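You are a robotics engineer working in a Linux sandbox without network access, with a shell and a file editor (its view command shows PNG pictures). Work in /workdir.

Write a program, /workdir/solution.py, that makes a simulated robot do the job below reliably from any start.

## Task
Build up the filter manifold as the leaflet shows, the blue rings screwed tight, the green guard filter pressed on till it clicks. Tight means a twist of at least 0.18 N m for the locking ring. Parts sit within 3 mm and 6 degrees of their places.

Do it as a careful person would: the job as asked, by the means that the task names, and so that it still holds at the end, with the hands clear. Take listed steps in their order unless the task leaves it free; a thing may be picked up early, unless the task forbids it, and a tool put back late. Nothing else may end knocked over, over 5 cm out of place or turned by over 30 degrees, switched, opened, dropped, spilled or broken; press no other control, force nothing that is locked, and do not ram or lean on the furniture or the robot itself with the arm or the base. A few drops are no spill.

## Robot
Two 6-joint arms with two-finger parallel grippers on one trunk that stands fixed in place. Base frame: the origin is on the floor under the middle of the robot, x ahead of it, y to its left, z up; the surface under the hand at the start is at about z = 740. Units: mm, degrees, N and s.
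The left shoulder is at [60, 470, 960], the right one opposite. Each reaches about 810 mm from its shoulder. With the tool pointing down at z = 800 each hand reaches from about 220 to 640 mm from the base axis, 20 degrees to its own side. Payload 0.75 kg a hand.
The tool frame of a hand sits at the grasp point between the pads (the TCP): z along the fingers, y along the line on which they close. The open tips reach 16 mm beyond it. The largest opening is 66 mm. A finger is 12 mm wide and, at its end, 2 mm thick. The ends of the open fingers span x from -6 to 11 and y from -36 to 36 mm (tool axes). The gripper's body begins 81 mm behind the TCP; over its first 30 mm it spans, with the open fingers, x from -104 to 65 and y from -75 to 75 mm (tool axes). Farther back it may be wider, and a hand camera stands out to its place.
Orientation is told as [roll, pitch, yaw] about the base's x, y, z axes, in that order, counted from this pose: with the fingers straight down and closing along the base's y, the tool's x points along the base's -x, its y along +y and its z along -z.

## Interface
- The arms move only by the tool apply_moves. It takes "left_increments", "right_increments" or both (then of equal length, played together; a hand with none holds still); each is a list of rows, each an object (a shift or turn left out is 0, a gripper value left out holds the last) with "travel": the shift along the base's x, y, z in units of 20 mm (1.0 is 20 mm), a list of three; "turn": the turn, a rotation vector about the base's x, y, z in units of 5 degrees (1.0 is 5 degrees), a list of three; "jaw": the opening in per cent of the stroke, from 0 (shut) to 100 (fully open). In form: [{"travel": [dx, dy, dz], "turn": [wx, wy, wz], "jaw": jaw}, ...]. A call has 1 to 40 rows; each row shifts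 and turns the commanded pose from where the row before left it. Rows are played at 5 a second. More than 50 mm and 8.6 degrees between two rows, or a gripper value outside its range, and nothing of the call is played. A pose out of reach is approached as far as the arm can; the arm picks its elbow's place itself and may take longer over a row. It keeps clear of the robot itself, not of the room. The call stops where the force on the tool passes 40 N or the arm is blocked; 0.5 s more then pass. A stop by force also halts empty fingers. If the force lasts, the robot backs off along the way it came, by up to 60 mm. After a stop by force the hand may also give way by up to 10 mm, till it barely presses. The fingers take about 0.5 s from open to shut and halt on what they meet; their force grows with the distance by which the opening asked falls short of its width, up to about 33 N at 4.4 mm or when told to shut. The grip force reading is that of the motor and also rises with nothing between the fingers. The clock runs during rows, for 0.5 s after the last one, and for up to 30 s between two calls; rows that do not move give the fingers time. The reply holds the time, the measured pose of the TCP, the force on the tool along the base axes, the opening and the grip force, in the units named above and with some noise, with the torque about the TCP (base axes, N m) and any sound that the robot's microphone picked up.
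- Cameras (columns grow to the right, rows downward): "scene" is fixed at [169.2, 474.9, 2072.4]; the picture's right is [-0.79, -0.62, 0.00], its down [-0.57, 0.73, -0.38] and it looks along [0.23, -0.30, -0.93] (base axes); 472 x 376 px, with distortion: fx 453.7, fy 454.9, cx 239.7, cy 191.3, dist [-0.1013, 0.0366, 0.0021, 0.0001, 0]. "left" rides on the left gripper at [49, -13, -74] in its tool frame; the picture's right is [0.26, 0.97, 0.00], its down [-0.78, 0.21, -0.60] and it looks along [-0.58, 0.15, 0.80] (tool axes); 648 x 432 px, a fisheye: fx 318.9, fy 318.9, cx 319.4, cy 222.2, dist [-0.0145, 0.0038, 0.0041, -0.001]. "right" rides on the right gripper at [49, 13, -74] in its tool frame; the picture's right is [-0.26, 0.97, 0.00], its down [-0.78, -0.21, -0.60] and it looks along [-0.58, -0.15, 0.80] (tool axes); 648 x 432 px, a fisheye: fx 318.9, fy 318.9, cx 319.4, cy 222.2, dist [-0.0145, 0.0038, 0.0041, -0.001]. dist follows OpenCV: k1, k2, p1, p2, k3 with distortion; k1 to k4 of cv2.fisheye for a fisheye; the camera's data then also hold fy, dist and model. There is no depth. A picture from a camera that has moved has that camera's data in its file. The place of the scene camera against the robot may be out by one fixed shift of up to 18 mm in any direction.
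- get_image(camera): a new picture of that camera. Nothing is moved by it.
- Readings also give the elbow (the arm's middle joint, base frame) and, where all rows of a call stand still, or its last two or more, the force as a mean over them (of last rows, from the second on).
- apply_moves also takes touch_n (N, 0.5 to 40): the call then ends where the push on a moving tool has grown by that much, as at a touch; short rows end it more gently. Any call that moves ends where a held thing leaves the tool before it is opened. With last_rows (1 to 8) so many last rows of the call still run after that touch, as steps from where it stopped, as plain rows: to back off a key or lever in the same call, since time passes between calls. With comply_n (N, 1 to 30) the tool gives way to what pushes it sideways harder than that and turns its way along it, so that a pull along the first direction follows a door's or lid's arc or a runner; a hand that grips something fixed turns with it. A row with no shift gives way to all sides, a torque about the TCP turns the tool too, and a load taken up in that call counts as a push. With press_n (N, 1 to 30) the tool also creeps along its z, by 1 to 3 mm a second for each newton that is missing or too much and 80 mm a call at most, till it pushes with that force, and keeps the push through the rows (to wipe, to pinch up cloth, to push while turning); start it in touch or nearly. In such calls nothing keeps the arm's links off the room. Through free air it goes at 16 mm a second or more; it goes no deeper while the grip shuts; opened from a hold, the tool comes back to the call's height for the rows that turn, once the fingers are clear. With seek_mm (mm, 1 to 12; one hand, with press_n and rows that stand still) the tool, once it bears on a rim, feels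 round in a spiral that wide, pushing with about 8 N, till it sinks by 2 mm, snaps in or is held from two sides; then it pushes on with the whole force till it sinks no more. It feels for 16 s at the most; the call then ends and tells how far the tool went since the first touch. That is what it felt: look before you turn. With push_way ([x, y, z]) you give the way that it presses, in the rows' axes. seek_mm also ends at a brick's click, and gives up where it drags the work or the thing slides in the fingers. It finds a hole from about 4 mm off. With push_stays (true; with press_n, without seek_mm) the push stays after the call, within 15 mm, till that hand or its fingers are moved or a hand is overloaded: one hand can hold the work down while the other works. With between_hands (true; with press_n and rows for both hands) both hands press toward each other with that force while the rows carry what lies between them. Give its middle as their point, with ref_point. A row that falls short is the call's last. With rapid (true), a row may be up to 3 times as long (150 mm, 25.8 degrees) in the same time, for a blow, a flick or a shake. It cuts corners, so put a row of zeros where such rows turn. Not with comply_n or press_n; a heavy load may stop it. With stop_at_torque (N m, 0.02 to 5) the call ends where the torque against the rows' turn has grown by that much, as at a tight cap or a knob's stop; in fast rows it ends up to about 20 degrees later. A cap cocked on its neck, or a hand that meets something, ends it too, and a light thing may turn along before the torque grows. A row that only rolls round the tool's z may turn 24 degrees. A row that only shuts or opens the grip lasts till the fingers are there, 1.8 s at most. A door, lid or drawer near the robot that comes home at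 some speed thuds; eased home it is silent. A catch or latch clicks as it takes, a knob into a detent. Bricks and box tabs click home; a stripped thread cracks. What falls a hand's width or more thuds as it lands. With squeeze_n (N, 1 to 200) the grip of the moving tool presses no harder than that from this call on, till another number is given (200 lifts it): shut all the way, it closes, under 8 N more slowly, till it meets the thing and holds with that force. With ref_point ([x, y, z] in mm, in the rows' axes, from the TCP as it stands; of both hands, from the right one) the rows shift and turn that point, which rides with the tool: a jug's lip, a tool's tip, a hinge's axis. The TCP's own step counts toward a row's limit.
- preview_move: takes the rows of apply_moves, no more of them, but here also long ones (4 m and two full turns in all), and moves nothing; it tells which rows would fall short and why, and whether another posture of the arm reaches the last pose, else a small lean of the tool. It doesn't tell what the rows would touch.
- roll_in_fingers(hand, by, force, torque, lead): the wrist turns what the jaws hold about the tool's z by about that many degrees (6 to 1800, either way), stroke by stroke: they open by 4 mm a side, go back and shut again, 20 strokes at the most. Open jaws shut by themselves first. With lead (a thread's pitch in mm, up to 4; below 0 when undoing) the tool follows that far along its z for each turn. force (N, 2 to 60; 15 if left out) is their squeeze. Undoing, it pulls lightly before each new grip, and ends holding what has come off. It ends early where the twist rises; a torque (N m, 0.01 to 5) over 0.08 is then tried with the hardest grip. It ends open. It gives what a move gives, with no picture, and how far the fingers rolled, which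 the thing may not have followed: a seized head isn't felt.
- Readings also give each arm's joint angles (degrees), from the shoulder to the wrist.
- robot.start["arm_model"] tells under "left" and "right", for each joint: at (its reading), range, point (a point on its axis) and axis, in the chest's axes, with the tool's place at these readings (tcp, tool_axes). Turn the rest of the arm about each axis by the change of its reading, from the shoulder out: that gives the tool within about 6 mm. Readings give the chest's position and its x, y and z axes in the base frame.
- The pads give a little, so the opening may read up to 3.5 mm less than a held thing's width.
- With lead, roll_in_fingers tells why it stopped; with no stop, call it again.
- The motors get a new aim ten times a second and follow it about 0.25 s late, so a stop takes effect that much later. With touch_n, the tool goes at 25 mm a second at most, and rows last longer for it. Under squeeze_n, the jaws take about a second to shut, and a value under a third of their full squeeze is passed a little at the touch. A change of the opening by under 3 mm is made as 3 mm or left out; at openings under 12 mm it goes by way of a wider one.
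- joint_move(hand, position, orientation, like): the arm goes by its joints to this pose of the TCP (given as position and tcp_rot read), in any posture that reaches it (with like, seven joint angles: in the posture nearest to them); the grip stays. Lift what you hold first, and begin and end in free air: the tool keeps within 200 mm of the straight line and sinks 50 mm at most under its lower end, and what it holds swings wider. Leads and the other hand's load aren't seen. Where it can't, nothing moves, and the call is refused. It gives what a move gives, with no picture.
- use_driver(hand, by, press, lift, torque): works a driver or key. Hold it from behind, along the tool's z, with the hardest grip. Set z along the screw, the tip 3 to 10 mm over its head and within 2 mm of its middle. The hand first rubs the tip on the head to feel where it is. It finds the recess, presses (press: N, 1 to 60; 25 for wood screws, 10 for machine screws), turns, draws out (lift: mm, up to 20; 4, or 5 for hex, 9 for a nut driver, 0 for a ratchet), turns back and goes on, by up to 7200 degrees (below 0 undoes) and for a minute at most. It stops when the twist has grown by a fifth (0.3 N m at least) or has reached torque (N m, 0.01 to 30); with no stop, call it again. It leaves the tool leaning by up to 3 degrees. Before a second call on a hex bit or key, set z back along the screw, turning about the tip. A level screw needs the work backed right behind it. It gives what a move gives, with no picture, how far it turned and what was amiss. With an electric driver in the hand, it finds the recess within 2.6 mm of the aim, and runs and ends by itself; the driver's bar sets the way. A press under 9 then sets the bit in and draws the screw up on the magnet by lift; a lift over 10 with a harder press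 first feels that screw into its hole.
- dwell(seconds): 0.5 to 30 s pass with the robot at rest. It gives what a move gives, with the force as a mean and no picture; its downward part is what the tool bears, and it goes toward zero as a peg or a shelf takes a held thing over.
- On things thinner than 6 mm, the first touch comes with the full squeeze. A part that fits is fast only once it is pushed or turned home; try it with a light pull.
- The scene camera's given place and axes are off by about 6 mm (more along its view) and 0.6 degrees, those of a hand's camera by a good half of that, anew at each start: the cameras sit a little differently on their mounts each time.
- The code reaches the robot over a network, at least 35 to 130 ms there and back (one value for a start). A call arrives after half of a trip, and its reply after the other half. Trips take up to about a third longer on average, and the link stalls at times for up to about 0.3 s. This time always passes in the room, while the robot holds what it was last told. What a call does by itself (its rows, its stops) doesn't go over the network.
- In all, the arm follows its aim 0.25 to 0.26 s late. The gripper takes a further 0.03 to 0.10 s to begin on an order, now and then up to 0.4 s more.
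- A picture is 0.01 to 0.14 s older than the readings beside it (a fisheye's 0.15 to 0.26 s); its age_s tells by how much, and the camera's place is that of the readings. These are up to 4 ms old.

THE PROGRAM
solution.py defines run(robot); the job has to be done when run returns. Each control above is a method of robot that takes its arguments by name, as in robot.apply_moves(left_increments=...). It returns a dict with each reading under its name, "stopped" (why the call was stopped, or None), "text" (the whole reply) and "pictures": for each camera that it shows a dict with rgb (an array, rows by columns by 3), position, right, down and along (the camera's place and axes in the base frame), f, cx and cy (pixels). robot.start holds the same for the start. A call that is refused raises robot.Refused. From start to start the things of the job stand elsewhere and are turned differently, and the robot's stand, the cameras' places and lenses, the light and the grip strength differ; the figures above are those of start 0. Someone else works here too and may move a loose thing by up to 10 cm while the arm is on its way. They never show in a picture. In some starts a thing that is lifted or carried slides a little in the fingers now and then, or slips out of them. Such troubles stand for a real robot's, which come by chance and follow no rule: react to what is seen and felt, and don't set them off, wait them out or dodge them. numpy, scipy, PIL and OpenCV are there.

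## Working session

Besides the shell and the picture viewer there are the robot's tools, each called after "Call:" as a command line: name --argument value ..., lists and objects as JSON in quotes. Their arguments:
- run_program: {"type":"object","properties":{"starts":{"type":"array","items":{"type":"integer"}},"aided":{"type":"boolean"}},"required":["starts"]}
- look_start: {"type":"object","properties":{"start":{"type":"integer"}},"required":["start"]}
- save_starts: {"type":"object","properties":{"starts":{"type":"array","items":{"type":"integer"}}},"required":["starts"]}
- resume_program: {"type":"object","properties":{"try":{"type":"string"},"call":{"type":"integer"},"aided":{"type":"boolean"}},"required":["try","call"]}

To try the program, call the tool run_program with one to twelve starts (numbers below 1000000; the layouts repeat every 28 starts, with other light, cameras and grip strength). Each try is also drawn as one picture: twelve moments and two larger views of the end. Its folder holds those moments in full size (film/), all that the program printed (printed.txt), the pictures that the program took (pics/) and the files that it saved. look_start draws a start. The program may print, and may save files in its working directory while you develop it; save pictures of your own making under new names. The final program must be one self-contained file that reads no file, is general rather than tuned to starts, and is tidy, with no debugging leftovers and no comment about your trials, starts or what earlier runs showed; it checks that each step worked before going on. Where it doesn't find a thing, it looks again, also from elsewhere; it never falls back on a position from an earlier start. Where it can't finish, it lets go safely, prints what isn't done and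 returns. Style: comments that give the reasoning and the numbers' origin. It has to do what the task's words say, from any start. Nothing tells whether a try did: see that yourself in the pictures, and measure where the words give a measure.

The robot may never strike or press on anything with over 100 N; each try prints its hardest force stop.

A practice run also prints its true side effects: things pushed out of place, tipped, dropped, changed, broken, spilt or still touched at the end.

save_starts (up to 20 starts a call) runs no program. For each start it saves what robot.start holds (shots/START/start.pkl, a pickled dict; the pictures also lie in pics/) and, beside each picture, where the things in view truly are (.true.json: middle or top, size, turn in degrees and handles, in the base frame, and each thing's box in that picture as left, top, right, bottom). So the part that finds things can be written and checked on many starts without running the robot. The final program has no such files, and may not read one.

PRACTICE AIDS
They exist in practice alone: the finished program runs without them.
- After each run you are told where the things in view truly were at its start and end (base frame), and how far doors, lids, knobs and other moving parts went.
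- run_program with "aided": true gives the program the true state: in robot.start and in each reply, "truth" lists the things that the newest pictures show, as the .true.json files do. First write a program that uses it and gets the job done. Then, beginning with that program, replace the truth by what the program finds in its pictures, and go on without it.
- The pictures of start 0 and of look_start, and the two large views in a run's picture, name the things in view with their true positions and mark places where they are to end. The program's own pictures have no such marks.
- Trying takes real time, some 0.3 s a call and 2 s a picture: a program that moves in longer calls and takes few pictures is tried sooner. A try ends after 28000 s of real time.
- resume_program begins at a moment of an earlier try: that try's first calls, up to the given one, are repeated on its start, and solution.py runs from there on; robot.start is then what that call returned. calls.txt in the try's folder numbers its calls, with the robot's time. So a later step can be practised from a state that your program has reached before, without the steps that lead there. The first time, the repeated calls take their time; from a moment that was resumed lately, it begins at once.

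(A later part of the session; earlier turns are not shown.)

```bash
cd /workdir/dev; cat src/10_arm.py src/70_hand.py
```

```text
import collections
import contextlib
import functools
import itertools

import cv2
import numpy as np
from scipy.ndimage import map_coordinates
from scipy.optimize import least_squares
from scipy.spatial import ConvexHull
from scipy.spatial.transform import Rotation

DEG = np.pi / 180
UP = np.array([0.0, 0.0, 1.0])
TABLE = 740.0  # the bench top; the arms are calibrated against it, so it is 740 by definition


class Trouble(Exception):
    """A step did not work; the caller looks again and tries anew."""


class Unseen(Trouble):
    """No arm can get a view of a place."""


# ----------------------------------------------------------------------------- geometry

def unit(v):
    return v / (np.linalg.norm(v, axis=-1, keepdims=True) + 1e-12)


def angle(a, b):
    return np.arccos(np.clip((a * b).sum(-1), -1, 1))


def about(axis, turn):
    """Rotation matrices about x, y or z (0, 1, 2) for any array of angles."""
    turn = np.asarray(turn, float)
    i, j = (axis + 1) % 3, (axis + 2) % 3
    R = np.zeros(turn.shape + (3, 3))
    R[..., axis, axis] = 1
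    R[..., i, i] = R[..., j, j] = np.cos(turn)
    R[..., j, i], R[..., i, j] = np.sin(turn), -np.sin(turn)
    return R


def spin(vector):
    return Rotation.from_rotvec(vector).as_matrix()


def spin_between(R_from, R_to):
    return Rotation.from_matrix(R_to @ np.swapaxes(R_from, -1, -2)).as_rotvec()


def nearest_rotation(M):
    u, _, vt = np.linalg.svd(M)
    return u @ vt


def frame_of(axis):
    """A frame with z along the axis and y level."""
    y = np.cross(UP, axis)
    y = unit(y) if np.linalg.norm(y) > 0.05 else unit(np.cross(axis, [1.0, 0, 0]))
    return np.array([np.cross(y, axis), y, axis]).T


# ----------------------------------------------------------------------------- arms

# Link lengths and joint ranges are those of robot.start["arm_model"]. The joints are waist,
# shoulder, elbow, forearm roll, wrist pitch and wrist roll. The elbow keeps 17 degrees from
# straight and the wrist 14 from straight, where the robot's own controller stalls.
UPPER_ARM, FOREARM, HAND = np.array([60.0, 0, 300]), 300.0, 199.7
LOWEST = np.array([-120, -90, 28, -120, 14, -168]) * DEG
HIGHEST = np.array([120, 66, 170, 120, 121, 168]) * DEG
TOOL_IN_HAND = np.array([[0, 0, 1.0], [0, 1, 0], [-1, 0, 0]])
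DOWN = np.diag([-1.0, 1, -1])  # the tool at roll, pitch and yaw 0

STIFFNESS = np.array([65.0, 250, 230, 35, 85, 10])  # N m per rad, from pushing on the bench
FRICTION_SHOWN = 0.55  # the share of a joint's friction that shows in the force reading
IDLE_TORQUE = np.array([0, -0.06, -0.03, 0, 0, 0])  # what it shows at rest, per N m on the shoulder
TRUST_FELT = np.array([0, 0.2, 0.2, 0, 0.3, 0])  # for the other joints it is too noisy
CUBE = np.array(list(itertools.product(np.linspace(-1, 1, 11), repeat=3)))
# Samples of the chance errors in a step: the command is rounded (0.4 mm), and friction varies.
JITTER = np.linalg.qr(np.random.default_rng(0).normal(size=(9, 9)))[0] * 3 * np.r_[[0.4] * 3, [0.12] * 6]
JITTER = np.vstack([JITTER, -JITTER])

# What the calibration finds for each arm, and the spread to expect of it (mm, rad, rad per N m).
ZERO, SHIFT, LEAN, FLEX = slice(0, 6), slice(6, 9), slice(9, 11), slice(11, 15)
LENS_SHIFT, LENS_TURN = slice(15, 18), slice(18, 21)
ERROR_SPREAD = np.r_[[2.5 * DEG] * 6, [4.0] * 3, [0.5 * DEG] * 2,
                     np.array([0.1, 0.1, 0.3, 0.4]) * DEG, 3.2, 2.0, 3.5, [0.25 * DEG] * 3]


def links(q):
    """Elbow, wrist and TCP (from the shoulder), the tool's axes and the joints' axes."""
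    upper = about(2, q[..., 0]) @ about(1, q[..., 1])
    fore = upper @ about(1, q[..., 2] - np.pi / 2)
    rolled = fore @ about(0, q[..., 3])
    hand = rolled @ about(1, q[..., 4]) @ about(0, q[..., 5])
    elbow = upper @ UPPER_ARM
    wrist = elbow + FOREARM * fore[..., 0]
    axes = np.stack([UP + 0 * elbow, upper[..., 1], upper[..., 1], fore[..., 0], rolled[..., 1],
                     hand[..., 0]], -2)
    return elbow, wrist, wrist + HAND * hand[..., 0], hand @ TOOL_IN_HAND, axes


def solve_joints(p, R):
    """Elbow-up joints for tool poses given from the shoulder; NaN beyond reach."""
    wrist = p - HAND * R[..., 2]
    d, upper = np.linalg.norm(wrist, axis=-1), np.linalg.norm(UPPER_ARM)
    crank = np.arctan2(UPPER_ARM[0], UPPER_ARM[2])
    with np.errstate(invalid="ignore"):
        rise = np.arccos((upper ** 2 + d ** 2 - FOREARM ** 2) / (2 * upper * d))
        bend = np.arccos((upper ** 2 + FOREARM ** 2 - d ** 2) / (2 * upper * FOREARM))
    waist = np.arctan2(wrist[..., 1], wrist[..., 0])
    shoulder = np.arctan2(np.hypot(wrist[..., 0], wrist[..., 1]), wrist[..., 2]) - rise - crank
    elbow = np.pi - bend + crank
    fore = about(2, waist) @ about(1, shoulder + elbow - np.pi / 2)
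    M = np.swapaxes(fore, -1, -2) @ R @ TOOL_IN_HAND.T
    return np.stack([waist, shoulder, elbow, np.arctan2(M[..., 1, 0], -M[..., 2, 0]),
                     np.arccos(np.clip(M[..., 0, 0], -1, 1)),
                     np.arctan2(M[..., 0, 1], M[..., 0, 2])], -1)


def weight_torques(q):
    """Rough torques (N m) of the arm's weight on shoulder, elbow, forearm roll and wrist pitch."""
    elbow, wrist, tcp, _, axes = links(q)
    hand = 9.0 * 0.45 * (tcp - wrist)  # about 9 N a link, near its middle
    fore = hand + 9.0 * 1.5 * (wrist - elbow)
    moments = np.stack([fore + 9.0 * 2.5 * elbow, fore, hand, hand], -2)
    return (np.cross(moments, -UP) * axes[..., 1:5, :]).sum(-1) / 1000


def friction(q):
    """How far each joint trails its command while it slides, measured by stepping the command.

    The shoulder's gear binds the more, the more weight it bears."""
    return np.array([0.16, 0.15 + 0.078 * abs(weight_torques(q)[0]), 0.47, 0.14, 0.19, 0.15]) * DEG


class Arm:
    """One arm. Joint values are always those that the motors read; poses are true ones."""

    def __init__(self, robot, side):
        self.robot, self.side = robot, side
        self.sign = 1 if side == "left" else -1
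        self.shoulder = np.array([60.0, 470 * self.sign, 960])
        # The hand camera as the task gives it, with the digits that the pictures' data add.
        self.lens = np.array([48.5, -12.85 * self.sign, -73.7])
        self.lens_axes = nearest_rotation(np.array([[0.2559 * self.sign, 0.9667, 0],
                                                    [-0.7759, 0.2053 * self.sign, -0.5966],
                                                    [-0.5767, 0.1528 * self.sign, 0.8025]]).T)
        self.error = np.zeros(len(ERROR_SPREAD))
        self.lag = np.zeros(6)  # how far the command is thought to be ahead of each joint
        self.load = None  # the part in the fingers, in the tool's frame
        self.sounds = []
        self.other = None
        self.read(robot.start)

    def read(self, reply):
        side = self.side
        R = Rotation.from_euler("xyz", reply[side + "_tcp_rot"], degrees=True).as_matrix() @ DOWN
        self.q = solve_joints(np.array(reply[side + "_position"]) - self.shoulder, R)
        self.width = float(reply[side + "_gripper_width"])
        self.reply = reply

    def _base(self, error):
        return self.shoulder + error[SHIFT], spin([*error[LEAN], 0])

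    def tool(self, q=None, error=None):
        """True place and axes of the tool."""
        error = self.error if error is None else error
        q = (self.q if q is None else q) + error[ZERO]
        q[..., 1:5] += error[FLEX] * weight_torques(q)
        origin, lean = self._base(error)
        _, _, p, R, _ = links(q)
        return origin + p @ lean.T, lean @ R

    def camera(self, q, error=None):
        error = self.error if error is None else error
        p, R = self.tool(q, error)
        return (p + R @ (self.lens + error[LENS_SHIFT]),
                R @ spin(error[LENS_TURN]) @ self.lens_axes)

    def joints(self, p, R, slack=0.0):
        """Joint readings that put the tool truly there; NaN where the arm can't."""
        origin, lean = self._base(self.error)
        bent = solve_joints((p - origin) @ lean, lean.T @ R)
        q = bent.copy()
        for _ in range(2):
            q[..., 1:5] = bent[..., 1:5] - self.error[FLEX] * weight_torques(q)
        q -= self.error[ZERO]
        return np.where(((q >= LOWEST - slack) & (q <= HIGHEST + slack)).all(-1, keepdims=True), q, np.nan)

    def call(self, rows, **options):
        self.read(self.robot.apply_moves(**{self.side + "_increments": rows}, **options))
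        command = self.other.q + self.other.lag  # it stays, even if the other arm has been pushed
        self.other.read(self.reply)
        self.other.lag = command - self.other.q
        self.sounds.append(str(self.reply.get("heard")))
        if self.load is not None and self.width < 0.55 * GRIPS[self.load.kind].width:
            kind, self.load = self.load.kind, None
            raise Trouble("the %s slipped out of the fingers" % kind)
        return self.reply

    def play(self, commands, turning=True, jaw=None, **options):
        """Take the command through these joint sets, one a row; gives why it stopped, if it did."""
        if not np.isfinite(commands).all():
            raise Trouble("out of the %s arm's reach" % self.side)
        way = [self.q + self.lag]
        for command in commands:  # a row may shift by 50 mm and turn by 8.6 degrees at most
            _, _, p, R, _ = links(np.array([way[-1], command]))
            count = max(np.linalg.norm(p[1] - p[0]) / 46, np.linalg.norm(spin_between(*R)) / (8 * DEG))
            way += list(np.linspace(way[-1], command, int(count) + 2)[1:])
        _, _, p, R, _ = links(np.array(way))
        # The robot rounds each row's shift to 0.1 mm; rounding the sum keeps that from adding up.
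        rows = [{"travel": (shift / 20).tolist()} for shift in np.diff(np.round(p - p[0], 1), axis=0)]
        for row, turn in zip(rows, spin_between(R[:-1], R[1:]) if turning else ()):
            row["turn"] = (turn / (5 * DEG)).tolist()
        if jaw is not None:
            rows[0]["jaw"] = float(np.clip(jaw / 0.66, 0, 100))
        for first in range(0, len(rows), 40):
            self.lag = np.zeros(6)  # a stop or a slip sets the command back to where the arm is
            stopped = self.call(rows[first:first + 40], **options)["stopped"]
            if stopped:
                return stopped
        self.lag = commands[-1] - self.q
        return None

    def follow(self, legs, jaw=None, rest=True, **options):
        """Go through (joints, mm per row) legs, the command leading each joint by its friction.

        To come to rest the lead is taken back at the end, so that no joint creeps on."""
        if not np.isfinite([goal for goal, _ in legs]).all():
            raise Trouble("out of the %s arm's reach" % self.side)
        start, commands = self.q, []
        for goal, step in legs:
            _, _, p, R, _ = links(np.linspace(start, goal, 5))
            count = 4 * max(np.linalg.norm(np.diff(p, axis=0), axis=1).max() / step,
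                            np.linalg.norm(spin_between(R[:-1], R[1:]), axis=1).max()
                            / (min(step, 18) * 0.36 * DEG))
            # The command's jitter does the last quarter of it.
            lead = 0.75 * np.clip((goal - start) / (0.3 * DEG), -1, 1) * friction(goal)
            commands += list(np.linspace(start, goal, int(count) + 2)[1:] + lead)
            slid, start = np.abs(goal - start) > 1.2 * DEG, goal
        stopped = self.play(commands + [commands[-1]] * (1 + rest) + [start] * rest, jaw=jaw, **options)
        if stopped:
            raise Trouble("the %s arm was stopped: %s" % (self.side, stopped))
        # The arm's sag changes on the way, so the command is now best known from where the
        # joints that slid have come to rest, and from the torques.
        self.lag = np.clip(np.where(slid, lead * (not rest), self.lag), -friction(self.q), friction(self.q))
        self.lag += 2.5 * TRUST_FELT * (self.felt() - self.lag)

    def nudge(self, point, way, force=0.0):
        """Move a point that rides with the tool by a short way, and bear down on it with this force.

        A joint only slides once its command is more than its friction away, and till then the
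        others move the tool astray. So the shift of the command is chosen by what all the joints
        will make of it. It is not turned, which would more than double its jitter."""
        levers, band, was = self.levers(point), friction(self.q), self.q
        _, _, (here, p), (axes, R), _ = links(np.array([self.q, self.q + self.lag]))
        ahead = solve_joints(p + way + np.eye(4, 3, -1), R)
        wanted, per_mm = solve_joints(here + way, axes) - self.q, ahead[1:] - ahead[0]
        if not np.isfinite(per_mm + wanted).all():
            raise Trouble("out of the %s arm's reach" % self.side)
        slack = ahead[0] - self.q - self.yielding(self.q, point, force)
        jitter, best = JITTER[:, :3] @ per_mm + JITTER[:, 3:] * band, (wanted - slack)[:3]
        for size in (2.0, 0.5, 0.12):
            shifts = (best + size * DEG * CUBE) @ np.linalg.inv(per_mm[:, :3])
            pull = slack + (shifts @ per_mm)[:, None] + jitter
            slides = pull - 0.96 * np.clip(pull, -band, band)  # within its friction a joint creeps by 4 %
            misses = ((slides - wanted) @ levers * (1, 1, 0.5)) ** 2
            choice = shifts[(misses.sum(2).mean(1) + 0.002 * (shifts ** 2).sum(1)).argmin()]
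            best = choice @ per_mm[:, :3]
        count = int(np.linalg.norm(way) / 8 + np.linalg.norm(choice) / 16) + 1
        stopped = self.play(solve_joints(p + np.linspace(0, way + choice, count + 1)[1:], R), turning=False)
        if stopped:
            raise Trouble("the %s arm was stopped: %s" % (self.side, stopped))
        if self.bearing() < 2:  # the tool is free, so the joints that slid trail by just their friction
            edge = np.where(np.abs(self.q - was) > 0.2 * DEG, np.sign(self.q - was) * band,
                            np.clip(self.lag, -band, band))
            self.lag += 0.5 * (edge - self.lag)
        self.lag += TRUST_FELT * (self.felt() - self.lag)

    def aim(self, command, step):
        """Take the command itself to these joints, whatever the arm does."""
        start = self.q + self.lag
        count = int(np.nan_to_num(np.linalg.norm(links(command)[2] - links(start)[2])) / step) + 2
        return self.play(np.linspace(start, command, count)[1:])

    def at(self, point):
        """Where a point is that rides with the tool."""
        p, R = self.tool()
        return p + R @ point

    def levers(self, point):
        """How far such a point moves (mm) per radian of each joint."""
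        p, R = self.tool(self.q + np.eye(7, 6, -1) * 1e-4)
        places = p + R @ point
        return (places[1:] - places[0]) / 1e-4

    def torques(self):
        """The joints' torques (N m) beyond the arm's weight, worked back from the force reading."""
        elbow, wrist, _, _, axes = links(self.q)
        arms = np.cross(axes, wrist - np.array([0 * elbow, 0 * elbow, elbow, wrist, wrist, wrist]))
        torques = -arms @ self.reply[self.side + "_contact_force"] / 1000 - axes @ self.reply[self.side + "_ft_torque"]
        return torques - IDLE_TORQUE * abs(weight_torques(self.q)[0])

    def felt(self):
        """How far each command is ahead of its joint, going by the torques."""
        torques, band = self.torques(), friction(self.q)
        rubbing = np.clip(torques / (FRICTION_SHOWN * STIFFNESS), -band, band)
        return rubbing + torques / STIFFNESS - FRICTION_SHOWN * rubbing

    def bearing(self):
        """About the force (N) with which the tool bears down: the shoulder's torque beyond its friction."""
        beyond = self.torques()[1] - FRICTION_SHOWN * STIFFNESS[1] * friction(self.q)[1]
        return -1000 * beyond / self.levers(np.zeros(3))[1, 2]

    def yielding(self, q, point, force):
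        """How far the joints give way when such a point bears down with this force."""
        p, R = self.tool(q + np.eye(7, 6, -1) * 1e-4)
        heights = (p + R @ point)[:, 2]
        return force * (heights[0] - heights[1:]) / 1e-4 / 1000 / STIFFNESS

    def sideways(self):
        """The way that the waist moves the hand."""
        return np.array([-np.sin(self.q[0]), np.cos(self.q[0]), 0])
# ----------------------------------------------------------------------------- small moves

def carried(arm):
    """The part in the fingers, in the room's frame."""
    p, R = arm.tool()
    return Thing(arm.load.kind, p + R @ arm.load.foot, R @ arm.load.axis)


def hold(arm, thing):
    """Note where this part sits in the fingers."""
    p, R = arm.tool()
    arm.load.foot, arm.load.axis = (thing.foot - p) @ R, thing.axis @ R


def grip(arm, jaw, squeeze=200):
    arm.call([{"jaw": float(np.clip(jaw / 0.66, 0, 100))}], squeeze_n=squeeze)


def let_go(arm, jaw):
    """Take the push off first, or the freed arm would spring on."""
    arm.aim(arm.q, 8)
    thing, arm.load = arm.load and carried(arm), None
    grip(arm, jaw)
    return thing


def glide(arm, p, R, step=6.0, **options):
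    """Go straight to this tool pose, `step` mm a row."""
    p0, R0 = arm.tool()
    shares = np.linspace(0, 1, int(np.linalg.norm(p - p0) / 30) + 2)[1:, None]
    way = arm.joints(p0 + shares * (p - p0), spin(shares * spin_between(R0, R)) @ R0, slack=8 * DEG)
    arm.follow([(q, step) for q in way], **options)


def shift(arm, way, step=10.0, **options):
    p, R = arm.tool()
    glide(arm, p + way, R, step, **options)


def back_off(arm, jaw=None):
    shift(arm, -HOVER * arm.tool()[1][:, 2], jaw=jaw)


def steer(arm, point, goal, within, dip=1.5):
    """Bring a point down onto the goal in short steps, lining it up on the way.

    The joints stick and slip, so each step lands about a millimetre off; the last bit is only
    taken once a step has landed well. It may end `dip` mm too low, or on top of something."""
    for _ in range(14):
        off = goal - arm.at(point)
        say(arm, off, point)  #D
        lined_up, touching = np.linalg.norm(off[:2]) < within, arm.bearing() > 4
        if lined_up and (-1.5 < off[2] < dip or touching):
            return
        rise = 0.75 * off[2] if lined_up else 0.7 * (off[2] + 1.5)
        arm.nudge(point, np.r_[0.9 * off[:2], max(rise, 1) if touching else rise])


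def sink(arm, point, goal, force, stride=5.0, guided=False):
    """Go down till the point is at the goal's height or is held up against this force; gives
    how far it stays above. A part that is guided by a hole is left to find its own way."""
    push = 0
    for _ in range(20):
        off = goal - arm.at(point)
        say(arm, off, point)  #D
        if off[2] > -0.7:
            break
        step = np.clip(-off[2], 2, stride)
        arm.nudge(point, np.r_[off[:2] * (0.3 if guided else 0.8), -step], push)
        if goal[2] - arm.at(point)[2] - off[2] > 0.3 * step:
            push = max(0, push - 1.5)
        elif push < force:
            push = min(push + 3, force)
        elif arm.bearing() > force / 2:
            break
    return arm.at(point)[2] - goal[2]


def press(arm, point, goal, force):
    """Push straight down at the goal: each joint is told to go as much further as it will yield."""
    R = arm.tool()[1]
    q, deeper = arm.joints(goal - R @ point - np.outer((0, 2), UP), R, slack=1)
    lead = 0.75 * friction(q) * np.clip((deeper - q) / (0.15 * DEG), -1, 1)
    arm.aim(q + lead + arm.yielding(q, point, force), 4)
    say(arm, goal - arm.at(point), point)  #D
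```

```bash
cd /workdir/dev; cat src/20_shapes.py src/30_vision.py
```

```text
# ----------------------------------------------------------------------------- shapes

class Shape:
    """A round thing: its half outline as (radius, height) corners, anticlockwise, in mm.

    `faint` lists the corners that make no visible edge."""

    def __init__(self, outline, faint=()):
        self.outline, self.faint = np.array(outline, float), faint
        self.radius, self.top = self.outline.max(0)
        self.middle = (self.outline[:, 1].min() + self.top) / 2
        self.size = np.hypot(self.radius, self.top - self.middle)
        # Signed distances on a 0.25 mm grid: to the thing, and to it with its hollows filled.
        mask = np.zeros((1000, 500), np.uint8)
        cv2.fillPoly(mask, [np.round((self.outline + [0, 80]) * 64).astype(np.int32)], 1, shift=4)
        self.hollow, self.filled = (
            np.float16(cv2.distanceTransform(1 - solid, cv2.DIST_L2, 5)
                       - cv2.distanceTransform(solid, cv2.DIST_L2, 5)) / 4
            for solid in (mask, np.maximum.accumulate(mask[:, ::-1], 1)[:, ::-1].copy()))
        self.skin = np.array([(r * np.cos(a), r * np.sin(a), z)
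                              for one, two in zip(self.outline, np.roll(self.outline, -1, 0))
                              for r, z in np.linspace(one, two, int(np.linalg.norm(two - one) / 12) + 1, False)
                              for a in np.linspace(0, 2 * np.pi, int(r * 0.7) + 1, False)])
        # It can rest on each side of its hull, and safely on those that are wide for its height:
        # these are the tilts of the axis.
        hull = ConvexHull(np.vstack([self.outline, self.outline * (-1, 1)]) - (0, self.middle))
        sides = sorted((np.arccos(-nz), np.linalg.norm(np.diff(hull.points[ends], axis=0)), -depth)
                       for (nr, nz, depth), ends in zip(hull.equations, hull.simplices) if nr > -1e-6)
        self.rests = [tilt for tilt, width, _ in sides if width > 7]
        self.safe_rests = [tilt for tilt, width, height in sides if width > 0.5 * height]

    def poses(self, tilts, step=15 * DEG):
        """(axis, height of the middle) when it touches a level top with its axis so tilted."""
        r, z = self.outline.T
        return [(about(2, heading) @ about(1, tilt) @ UP,
                 (r * np.sin(tilt) - (z - self.middle) * np.cos(tilt)).max())
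                for tilt in tilts for heading in (np.arange(0, 6.28, step) if np.sin(tilt) > 0.1 else [0])]

    @staticmethod
    def cell(r, z):
        return np.clip(z * 4 + 320.5, 0, 999).astype(int), np.minimum(r * 4 + 0.5, 499).astype(int)

    def hides(self, eye, X):
        """Which of the points (in the shape's frame) it hides from the eye."""
        way = unit(eye - X)
        nearest = ((UP * self.middle - X) * way).sum(1, keepdims=True)
        along = np.clip(nearest + np.arange(-self.size, self.size, 1.2), 0.8,
                        np.linalg.norm(eye - X, axis=1, keepdims=True))
        P = X[:, None] + way[:, None] * along[..., None]
        return (self.hollow[self.cell(np.hypot(P[..., 0], P[..., 1]), P[..., 2])] < -0.45).any(1)

    @functools.lru_cache(None)
    def contour(self, slant, distance):
        """Points and directions of the edges seen from an eye in the x-z plane, 4 px apart."""
        eye = UP * self.middle + distance * np.array([np.sin(slant), 0, np.cos(slant)])
        spacing, rows = 4 * distance / 320, []
        for i, (r, z) in enumerate(self.outline):
            if r > 0 and i not in self.faint:
                for a in np.linspace(0, 2 * np.pi, int(np.clip(6.3 * r / spacing, 8, 80)), False):
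                    rows.append([r * np.cos(a), r * np.sin(a), z, -np.sin(a), np.cos(a), 0])
            dr, dz = self.outline[(i + 1) % len(self.outline)] - (r, z)
            grazing = dz * r - dr * (z - eye[2])  # where the sight line just touches this wall
            if dz > 2 and abs(grazing) < dz * eye[0]:
                count = max(1, int(np.hypot(dr, dz) * np.sin(slant) / spacing))
                for t, side in itertools.product((np.arange(count) + 0.5) / count, (-1, 1)):
                    a = side * np.arccos(grazing / (dz * eye[0]))
                    out = np.array([np.cos(a), np.sin(a), 0])
                    rows.append([*((r + t * dr) * out + (z + t * dz) * UP), *(dr * out + dz * UP)])
        rows = np.array(rows)
        rows = rows[~self.hides(eye, rows[:, :3])]
        return rows[:, :3], unit(rows[:, 3:])


SHAPES = {
    "guard": Shape([(0, 0), (8, 0), (8, 20), (21.8, 20), (21.8, 28), (4.2, 32), (4.2, 49), (0, 49)],
                   faint=[2, 5]),
    "bung": Shape([(5, 0), (13.4, 0), (15.6, 17.5), (21, 17.5), (21, 28), (7, 28), (5, 26)],
                  faint=[0, 2, 5]),
    "head": Shape([(0, 0), (4.5, 0), (4.5, 31.7), (10.3, 31.7), (24.9, 38), (24.9, 66), (19.4, 66),
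                   (19.4, 62.5), (0, 62.5)], faint=[2]),
    "frit": Shape([(0, 0), (17.9, 0), (17.9, 6), (0, 6)]),
    "funnel": Shape([(20, 0), (24.3, 0), (24.3, 2.5), (21.3, 2.5), (21.3, 62), (20, 62)],
                    faint=[0, 3, 5]),
    "ring": Shape([(25.5, 0), (29.1, 0), (29.1, 17), (22, 17), (22, 11.5), (25.5, 11.5)]),
    # Head, frit, funnel and ring screwed together.
    "unit": Shape([(0, 0), (4.5, 0), (4.5, 31.7), (10.3, 31.7), (24.9, 38), (24.9, 57.8), (29.1, 57.8),
                   (29.1, 74.8), (21.3, 74.8), (21.3, 128), (20, 128), (20, 68.5), (0, 68.5)],
                  faint=[2, 5, 11]),
    "lid": Shape([(0, 0), (25, 0), (25, 11.2), (6.7, 11.2), (6.7, 25), (0, 25)]),
    # The fixed things are given from the bench up.
    "cup": Shape([(0, 39), (19.2, 39), (19.2, 61.3), (15.8, 61.3), (15.8, 41), (0, 41)], faint=[4]),
    "nipple": Shape([(0, 30), (8, 30), (8, 45.2), (5, 45.2), (5, 57.5), (0, 57.5)], faint=[1]),
}


class Thing:
    """A round thing in the room: `foot` is height 0 of its outline, `axis` points up that outline."""

    def __init__(self, kind, foot, axis=UP):
        self.kind, self.shape = kind, SHAPES[kind]
        self.foot, self.axis = np.array(foot, float), np.array(axis, float)
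        self.size = self.shape.size
        self.tight = False  # of a unit: its ring has been tightened
        self.weigh_at = 0  # of a loose part: the step at which to weigh whether it has to make way
        self.tries = 0  # of a part in the fingers: how often it has been brought to a place
        self.score, self.seen = 0.0, 0  # of its last fit: the share of edge points met, and their number

    @classmethod
    def around(cls, kind, middle, axis=UP):
        return cls(kind, middle - axis * SHAPES[kind].middle, axis)

    @property
    def middle(self):
        return self.foot + self.axis * self.shape.middle

    @property
    def skin(self):
        """Points all over its surface."""
        return self.foot + self.shape.skin @ frame_of(self.axis).T

    @property
    def bulk(self):
        """The same without an upright stem, which may stand in a hole of the rack."""
        return self.skin[(np.hypot(*self.shape.skin.T[:2]) > 6) | (self.axis[2] < 0.9)]

    def move(self, shift, turn=np.eye(3)):
        middle, self.axis = self.middle + shift, turn @ self.axis
        self.foot = middle - self.axis * self.shape.middle

    def copy(self):
        return Thing(self.kind, self.foot, self.axis)

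    def at(self, height):
        return self.foot + self.axis * height

    def flipped(self):
        """Its likeness end for end, the widest part staying where it is."""
        r, z = self.shape.outline.T
        wide = z[r > 0.8 * r.max()]
        return Thing(self.kind, self.foot + self.axis * (wide.min() + wide.max()), -self.axis)

    def gap(self, X):
        d = X - self.foot
        z = d @ self.axis
        return self.shape.filled[self.shape.cell(np.sqrt(np.abs((d * d).sum(-1) - z * z)), z)]

    def hides(self, eye, X):
        frame = frame_of(self.axis)
        return self.shape.hides((eye - self.foot) @ frame, (X - self.foot) @ frame)

    def edges(self, eye):
        way = eye - self.middle
        distance = np.linalg.norm(way)
        x = unit(way - self.axis * (way @ self.axis) + 1e-6)
        frame = np.array([x, np.cross(self.axis, x), self.axis])
        X, T = self.shape.contour(round(angle(way / distance, self.axis) / 0.04) * 0.04,
                                  1.15 ** round(np.log(distance) / np.log(1.15)))
        return self.foot + X @ frame, T @ frame


class Block:
    """A convex solid, the hull of its corners."""

    def __init__(self, corners):
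        self.corners = np.array(corners, float)
        self.planes = ConvexHull(self.corners).equations
        alike = np.abs(self.planes[:, None] - self.planes).max(2) < 1e-4
        self.planes = self.planes[np.unique(alike.argmax(0))]
        self.middle = self.corners.mean(0)
        self.size = np.linalg.norm(self.corners - self.middle, axis=1).max()
        self.skin = self.bulk = self.corners

    def move(self, shift, turn=np.eye(3)):
        self.__init__(self.middle + shift + (self.corners - self.middle) @ turn.T)

    def edges(self, eye):
        on = np.abs(self.corners @ self.planes[:, :3].T + self.planes[:, 3]) < 0.05
        facing, X, T = self.planes[:, :3] @ eye + self.planes[:, 3] > 0, [], []
        for (a, on_a), (b, on_b) in itertools.combinations(zip(self.corners, on), 2):
            if (on_a & on_b).sum() > 1 and (on_a & on_b & facing).any():
                count = int(np.linalg.norm(b - a) / 5) + 1
                X += list(np.linspace(a, b, 2 * count + 1)[1::2])
                T += [unit(b - a)] * count
        return np.reshape(X, (-1, 3)), np.reshape(T, (-1, 3))

    def gap(self, X):
        return (X @ self.planes[:, :3].T + self.planes[:, 3]).max(-1)

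    def hides(self, eye, X, margin=-0.4):
        outside = self.planes[:, :3] @ eye + self.planes[:, 3] - margin
        slope = (X - eye) @ self.planes[:, :3].T + 1e-9
        meet = -outside / slope
        enter = np.where(slope < 0, meet, 0).max(-1)
        return enter < np.minimum(np.where(slope > 0, meet, 1).min(-1), 1)


def box(x, y, z):
    return np.array(list(itertools.product(x, y, z)), float)


# A finger's cross sections in the tool frame as (z, x from, x to, y from, y to), y counted
# outward from the opening. Fitted to its outline in the hand cameras at seven openings.
FINGER = np.array([(16.1, -1.7, 8.1, 0, 2), (-45, -23.7, 20.4, 6, 28.4),
                   (-44, -23, 24, 6, 28), (-52, -27, 30.5, 6.5, 33), (-81, -27, 30.5, 6.5, 36)])


@functools.lru_cache(None)
def finger_blocks(width):
    return [Block(np.vstack([box((x0, x1), (side * (width / 2 + y0), side * (width / 2 + y1)), [z])
                             for z, x0, x1, y0, y1 in sections]))
            for side in (-1, 1) for sections in (FINGER[:2], FINGER[2:])]
# ----------------------------------------------------------------------------- pictures

# Hue (OpenCV's 0 to 180) and least saturation of the coloured things.
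COLOURS = {"bung": (-6, 9, 125), "funnel": (12, 24, 95), "guard": (52, 78, 105),
           "ring": (103, 118, 115)}


class View:
    """A picture of a hand camera, with the camera's true place."""

    def __init__(self, arm, picture):
        self.arm, self.width, self.rgb = arm, arm.width, picture["rgb"]
        self.smooth = cv2.GaussianBlur(self.rgb, (0, 0), 0.7)
        self.focal = np.array([picture["f"], picture["fy"]], np.float32)
        self.centre = np.array([picture["cx"], picture["cy"]], np.float32)
        self.bend = np.array(picture["dist"], np.float32)
        axes = nearest_rotation(np.array([picture["right"], picture["down"], picture["along"]]).T)
        R = axes @ arm.lens_axes.T
        self.q = solve_joints(np.array(picture["position"]) - R @ arm.lens - arm.shoulder, R)
        self.slack = np.zeros(6)  # this picture's own small departure from the arm's model
        self.place()
        self.overlook([])

    def place(self):
        eye, axes = self.arm.camera(self.q)
        self.eye, self.axes = eye + self.slack[:3], spin(self.slack[3:]) @ axes
        self.tool = self.arm.tool(self.q)

    def project(self, X):
        Q = (X - self.eye).astype(np.float32) @ self.axes.astype(np.float32)
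        r = np.sqrt(Q[..., 0] ** 2 + Q[..., 1] ** 2) + 1e-6
        a = np.arctan2(r, Q[..., 2])
        return Q[..., :2] * (a * self._stretch(np.minimum(a, 1.4)) / r)[..., None] * self.focal + self.centre

    def _stretch(self, a):
        k, s = self.bend, a * a
        return 1 + s * (k[0] + s * (k[1] + s * (k[2] + s * k[3])))

    def rays(self, pixels):
        d = (np.asarray(pixels, float) - self.centre) / self.focal
        a = r = np.linalg.norm(d, axis=-1, keepdims=True) + 1e-9
        for _ in range(3):
            a = r / self._stretch(a)
        return np.concatenate([d * np.sin(a) / r, np.cos(a)], -1) @ self.axes.T

    def on_level(self, pixels, z):
        way = self.rays(pixels)
        return self.eye + way * (z - self.eye[2]) / np.minimum(way[..., 2:], -1e-3)

    def slopes(self, X):
        """Pixels per mm of a shift along the base's axes, (points, 2, 3)."""
        step = np.eye(3)[:, None] * 0.5
        return np.moveaxis(self.project(X + step) - self.project(X - step), 0, -1).astype(float)

    def shows(self, X):
        """Which points lie in the picture and are not behind a finger."""
        pixels, (p, R) = self.project(X), self.tool
        rows, columns = self.rgb.shape[:2]
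        good = ((pixels > 5) & (pixels < (columns - 6, rows - 6))).all(-1)
        good &= np.linalg.norm(pixels - self.centre, axis=-1) < 338  # the fisheye's dark corners
        for block in finger_blocks(round(self.width * 2) / 2):
            good &= ~block.hides((self.eye - p) @ R, (X - p) @ R, margin=0.6)
        return good

    def free(self):
        rows, columns = self.rgb.shape[:2]
        pixels = np.dstack(np.meshgrid(np.arange(1.5, columns, 4), np.arange(1.5, rows, 4)))
        good = self.shows(self.eye + 300 * self.rays(pixels)).astype(np.uint8)
        return cv2.resize(cv2.erode(good, np.ones((2, 2))), (columns, rows),
                          interpolation=cv2.INTER_NEAREST)

    def overlook(self, known):
        """From now on `grain` leaves out these things: the round ones whole, of blocks the edges."""
        self.unexplained, self.grains = self.free.copy(), {}
        for thing in known:
            X = thing.edges(self.eye)[0]
            pixels = np.int32(self.project(X[unit(X - self.eye) @ self.axes[:, 2] > 0.3]).round())
            if isinstance(thing, Thing) and len(pixels):
                cv2.fillConvexPoly(self.unexplained, cv2.convexHull(pixels), 0)
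            cv2.polylines(self.unexplained, np.stack([pixels, pixels], 1), False, 0, 7)

    def grain(self, blur):
        """Per pixel: the edge's direction (as doubled angle) times how clear it is, and if it counts.

        They are kept as bytes, 100 standing for 0."""
        if blur not in self.grains:
            image = cv2.GaussianBlur(self.rgb.astype(np.float32), (0, 0), blur)
            gx, gy = cv2.Sobel(image, -1, 1, 0) / 8, cv2.Sobel(image, -1, 0, 1) / 8
            xx, xy, yy = (cv2.transform(product, np.ones((1, 3))) for product in (gx * gx, gx * gy, gy * gy))
            noise = max(5.0 / blur ** 1.5, 5 * np.median((xx + yy)[::4, ::4][self.free[::4, ::4] > 0]))
            weight = self.unexplained / (xx + yy + noise)
            self.grains[blur] = np.uint8(
                100 * np.dstack([(xx - yy) * weight, 2 * xy * weight, self.unexplained]) + 100.5)
        return self.grains[blur]

    def blobs(self, kind):
        """Patches of the kind's colour: (pixel, place, size against the thing's, wholly seen)."""
        low, high, least = COLOURS[kind]
        hue, saturation, value = cv2.split(cv2.cvtColor(self.smooth, cv2.COLOR_RGB2HSV))
        mask = ((hue.astype(int) - low) % 180 <= high - low) & (saturation >= least) & (value > 45)
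        mask = cv2.morphologyEx(mask.astype(np.uint8), cv2.MORPH_CLOSE, np.ones((3, 3))) & self.free
        inner, shape, found = cv2.erode(self.free, np.ones((5, 5))), SHAPES[kind], []
        for line in cv2.findContours(mask, cv2.RETR_EXTERNAL, cv2.CHAIN_APPROX_NONE)[0]:
            hull = cv2.moments(cv2.convexHull(line))
            if hull["m00"] > 60:
                pixel = np.array([hull["m10"], hull["m01"]]) / hull["m00"]
                place = self.on_level(pixel, TABLE + shape.middle)
                size = np.sqrt(hull["m00"] / np.pi) / self.focal[0] * np.linalg.norm(place - self.eye)
                if on_bench(place):
                    found.append((pixel, place, size / shape.radius,
                                  inner[line[:, 0, 1], line[:, 0, 0]].all()))
        return found

    def match(self, thing, others, reach):
        """Look for the thing's edges within `reach` px across where they should be.

        Gives the edge points, how their pixels move across the edge per mm, the offsets found
        and how far each is to be trusted."""
        X, T = thing.edges(self.eye)
        seen = self.shows(X)
        way = unit(thing.middle - self.eye)
        for other in others:
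            d = other.middle - self.eye
            if (other is not thing and seen.any()
                    and np.linalg.norm(np.cross(d, way)) < other.size + thing.size):
                seen[seen] = ~other.hides(self.eye, X[seen])
        if seen.sum() < 8:
            return None
        X, T = X[seen], T[seen]
        slopes = self.slopes(X)
        along = unit(np.einsum("nij,nj->ni", slopes, T))
        across = along[:, ::-1] * (-1, 1)
        steps = np.arange(-reach - 1, reach + 1.01, 0.5)
        line = self.project(X)[:, None] + across[:, None] * steps[:, None]
        # Three lines side by side: an edge that runs another way fades in their mean.
        colours = sum(cv2.remap(self.smooth, (line + along[:, None] * s).astype(np.float32), None,
                                cv2.INTER_CUBIC) / 3 for s in (-1.5, 0, 1.5))
        rise = np.linalg.norm(colours[:, 2:] - colours[:, :-2], axis=2)
        before, at, after, steps = rise[:, :-2], rise[:, 1:-1], rise[:, 2:], steps[2:-2]
        merit = np.sqrt(at) * np.exp(-0.5 * (steps / (0.8 * reach)) ** 2) * (at >= before) * (at >= after)
        best = np.arange(len(X)), merit.argmax(1)
        offset = steps[best[1]] + np.clip(0.25 * (after - before)[best]
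                                          / ((2 * at - before - after)[best] + 1e-3), -0.3, 0.3)
        trust = np.clip((at[best] - 2.5) / 6, 0, 1) * (merit[best] > 0)
        return X, np.einsum("ni,nij->nj", across, slopes), offset, trust


def on_bench(place):
    """Within the arms' reach in front of the robot."""
    return 180 < place[0] < 860 and abs(place[1]) < 660


def views_of(places, views, count):
    """For each place the nearest views that show it, those that show all round it first."""
    probes = np.reshape(places, (-1, 1, 3)) + [(0, 0, 0), (22, 0, 0), (-22, 0, 0), (0, 22, 0), (0, -22, 0)]
    far = np.array([np.linalg.norm(probes[:, 0] - view.eye, axis=1)
                    / (view.shows(probes).mean(1) + 0.01) ** 2 for view in views]).T
    return [[views[i] for i in row.argsort()[:count] if row[i] < 750] for row in far]


def slide(things, views, offsets, blur=1.0, count=48):
    """How well the pictures' edges agree with each thing at each offset (0 to 1).

    Offsets beyond 25 mm are rough, as the picture is taken to move in step with them."""
    agreeing, shown = 0, count / 2  # so that a few points can't score high by chance
    for view in views:
        edges = [np.hstack(thing.edges(view.eye)) for thing in things]
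        X, T = np.hsplit(np.vstack([rows[np.arange(count) * len(rows) // count] for rows in edges]), 2)
        slopes = view.slopes(X).astype(np.float32)
        x, y = unit(np.einsum("nij,nj->ni", slopes, T)).T
        pixels = (np.float32(offsets) @ slopes.reshape(-1, 3).T).reshape(len(offsets), -1, 2) + view.project(X)
        grain = cv2.remap(view.grain(blur), pixels, None, cv2.INTER_NEAREST, borderValue=(100, 100, 100))
        wanted = np.zeros((len(X), 3, 2), np.float32)
        wanted[:, 0, 0], wanted[:, 1, 0], wanted[:, 2, 1] = y * y - x * x, -2 * x * y, 1
        wanted = wanted.reshape(len(things), -1, 2)
        sums = np.float32(grain.reshape(len(offsets), len(things), -1).swapaxes(0, 1)) @ wanted / 100
        sums -= wanted.sum(1, keepdims=True)
        agreeing, shown = agreeing + sums[..., 0], shown + sums[..., 1]
    return agreeing / shown


def level_grid(half, step):
    line = np.arange(-half, half + 0.01, step)
    return box(line, line, [0])


def fit(thing, views, others=(), spread=(10, 10, 10), tilt=0.2, reaches=(5, 3, 2, 2), frame=np.eye(3)):
    """Move the thing till its edges lie on those in the pictures; gives the share that do.

    `spread` (mm along the frame's axes) and `tilt` (rad about them) say how sure its present
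    pose is."""
    weights = 1 / np.r_[spread, np.broadcast_to(tilt, 3)] ** 2
    both = np.kron(np.eye(2), frame)
    prior, moved = both @ np.diag(weights) @ both.T, np.zeros(6)
    agreeing = count = 0
    for reach in reaches:
        H, g, agreeing, count = prior.copy(), -prior @ moved, 0, 8
        for view in views:
            # From nearer than 150 mm the outline's own errors outweigh those of the picture.
            zoom = max(1, 150 / np.linalg.norm(thing.middle - view.eye))
            matched = view.match(thing, others, reach * zoom)
            if matched is not None:
                X, slope, offset, trust = matched
                A, offset = np.c_[slope, np.cross(X - thing.middle, slope)] / zoom, offset / zoom
                # The errors of neighbouring points are alike, so a view counts as 30 at most.
                w = trust / (1 + (offset / (0.45 * reach)) ** 2) ** 2 * min(1, 30 / len(X)) / 0.4 ** 2
                H += A.T @ (A * w[:, None])
                g += A.T @ (w * offset)
                agreeing += (trust * np.exp(-0.5 * (offset / 0.8) ** 2)).sum()
                count += len(X)
        step = np.linalg.solve(H, g)
        thing.move(step[:3], spin(step[3:]))
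        moved += step
    thing.score, thing.seen = agreeing / count, count - 8
    return thing.score


def locate(thing, views, others, turns, shifts, pivot=None, **options):
    """Fit a thing that may be off by one of these turns and shifts; gives the fit's score.

    The likeliest few are fitted as rivals, and the pose it was thought to have wins a near tie."""
    pivot = thing.middle if pivot is None else pivot
    guesses = [Thing(thing.kind, pivot + turn @ (thing.foot - pivot), turn @ thing.axis) for turn in turns]
    spacing = np.linalg.norm(shifts[1] - shifts[0]) * views[0].focal[0] / np.linalg.norm(pivot - views[0].eye)  # px
    scores, rivals = slide(guesses, views, shifts, max(1, round(0.45 * spacing))), [thing.copy()]
    for i in np.argsort(-scores.max(1))[:4]:
        guesses[i].move(shifts[scores[i].argmax()])
        rivals.append(guesses[i])
    merits = [fit(rival, views, others, **options) + 0.04 * (rival is rivals[0]) for rival in rivals]
    best = rivals[np.argmax(merits)]
    thing.foot, thing.axis, thing.score, thing.seen = best.foot, best.axis, best.score, best.seen
    thing.rivals = [(round(r.score, 2), round(angle(r.axis, rivals[0].axis) / DEG)) for r in rivals]  #D
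    return best.score
```

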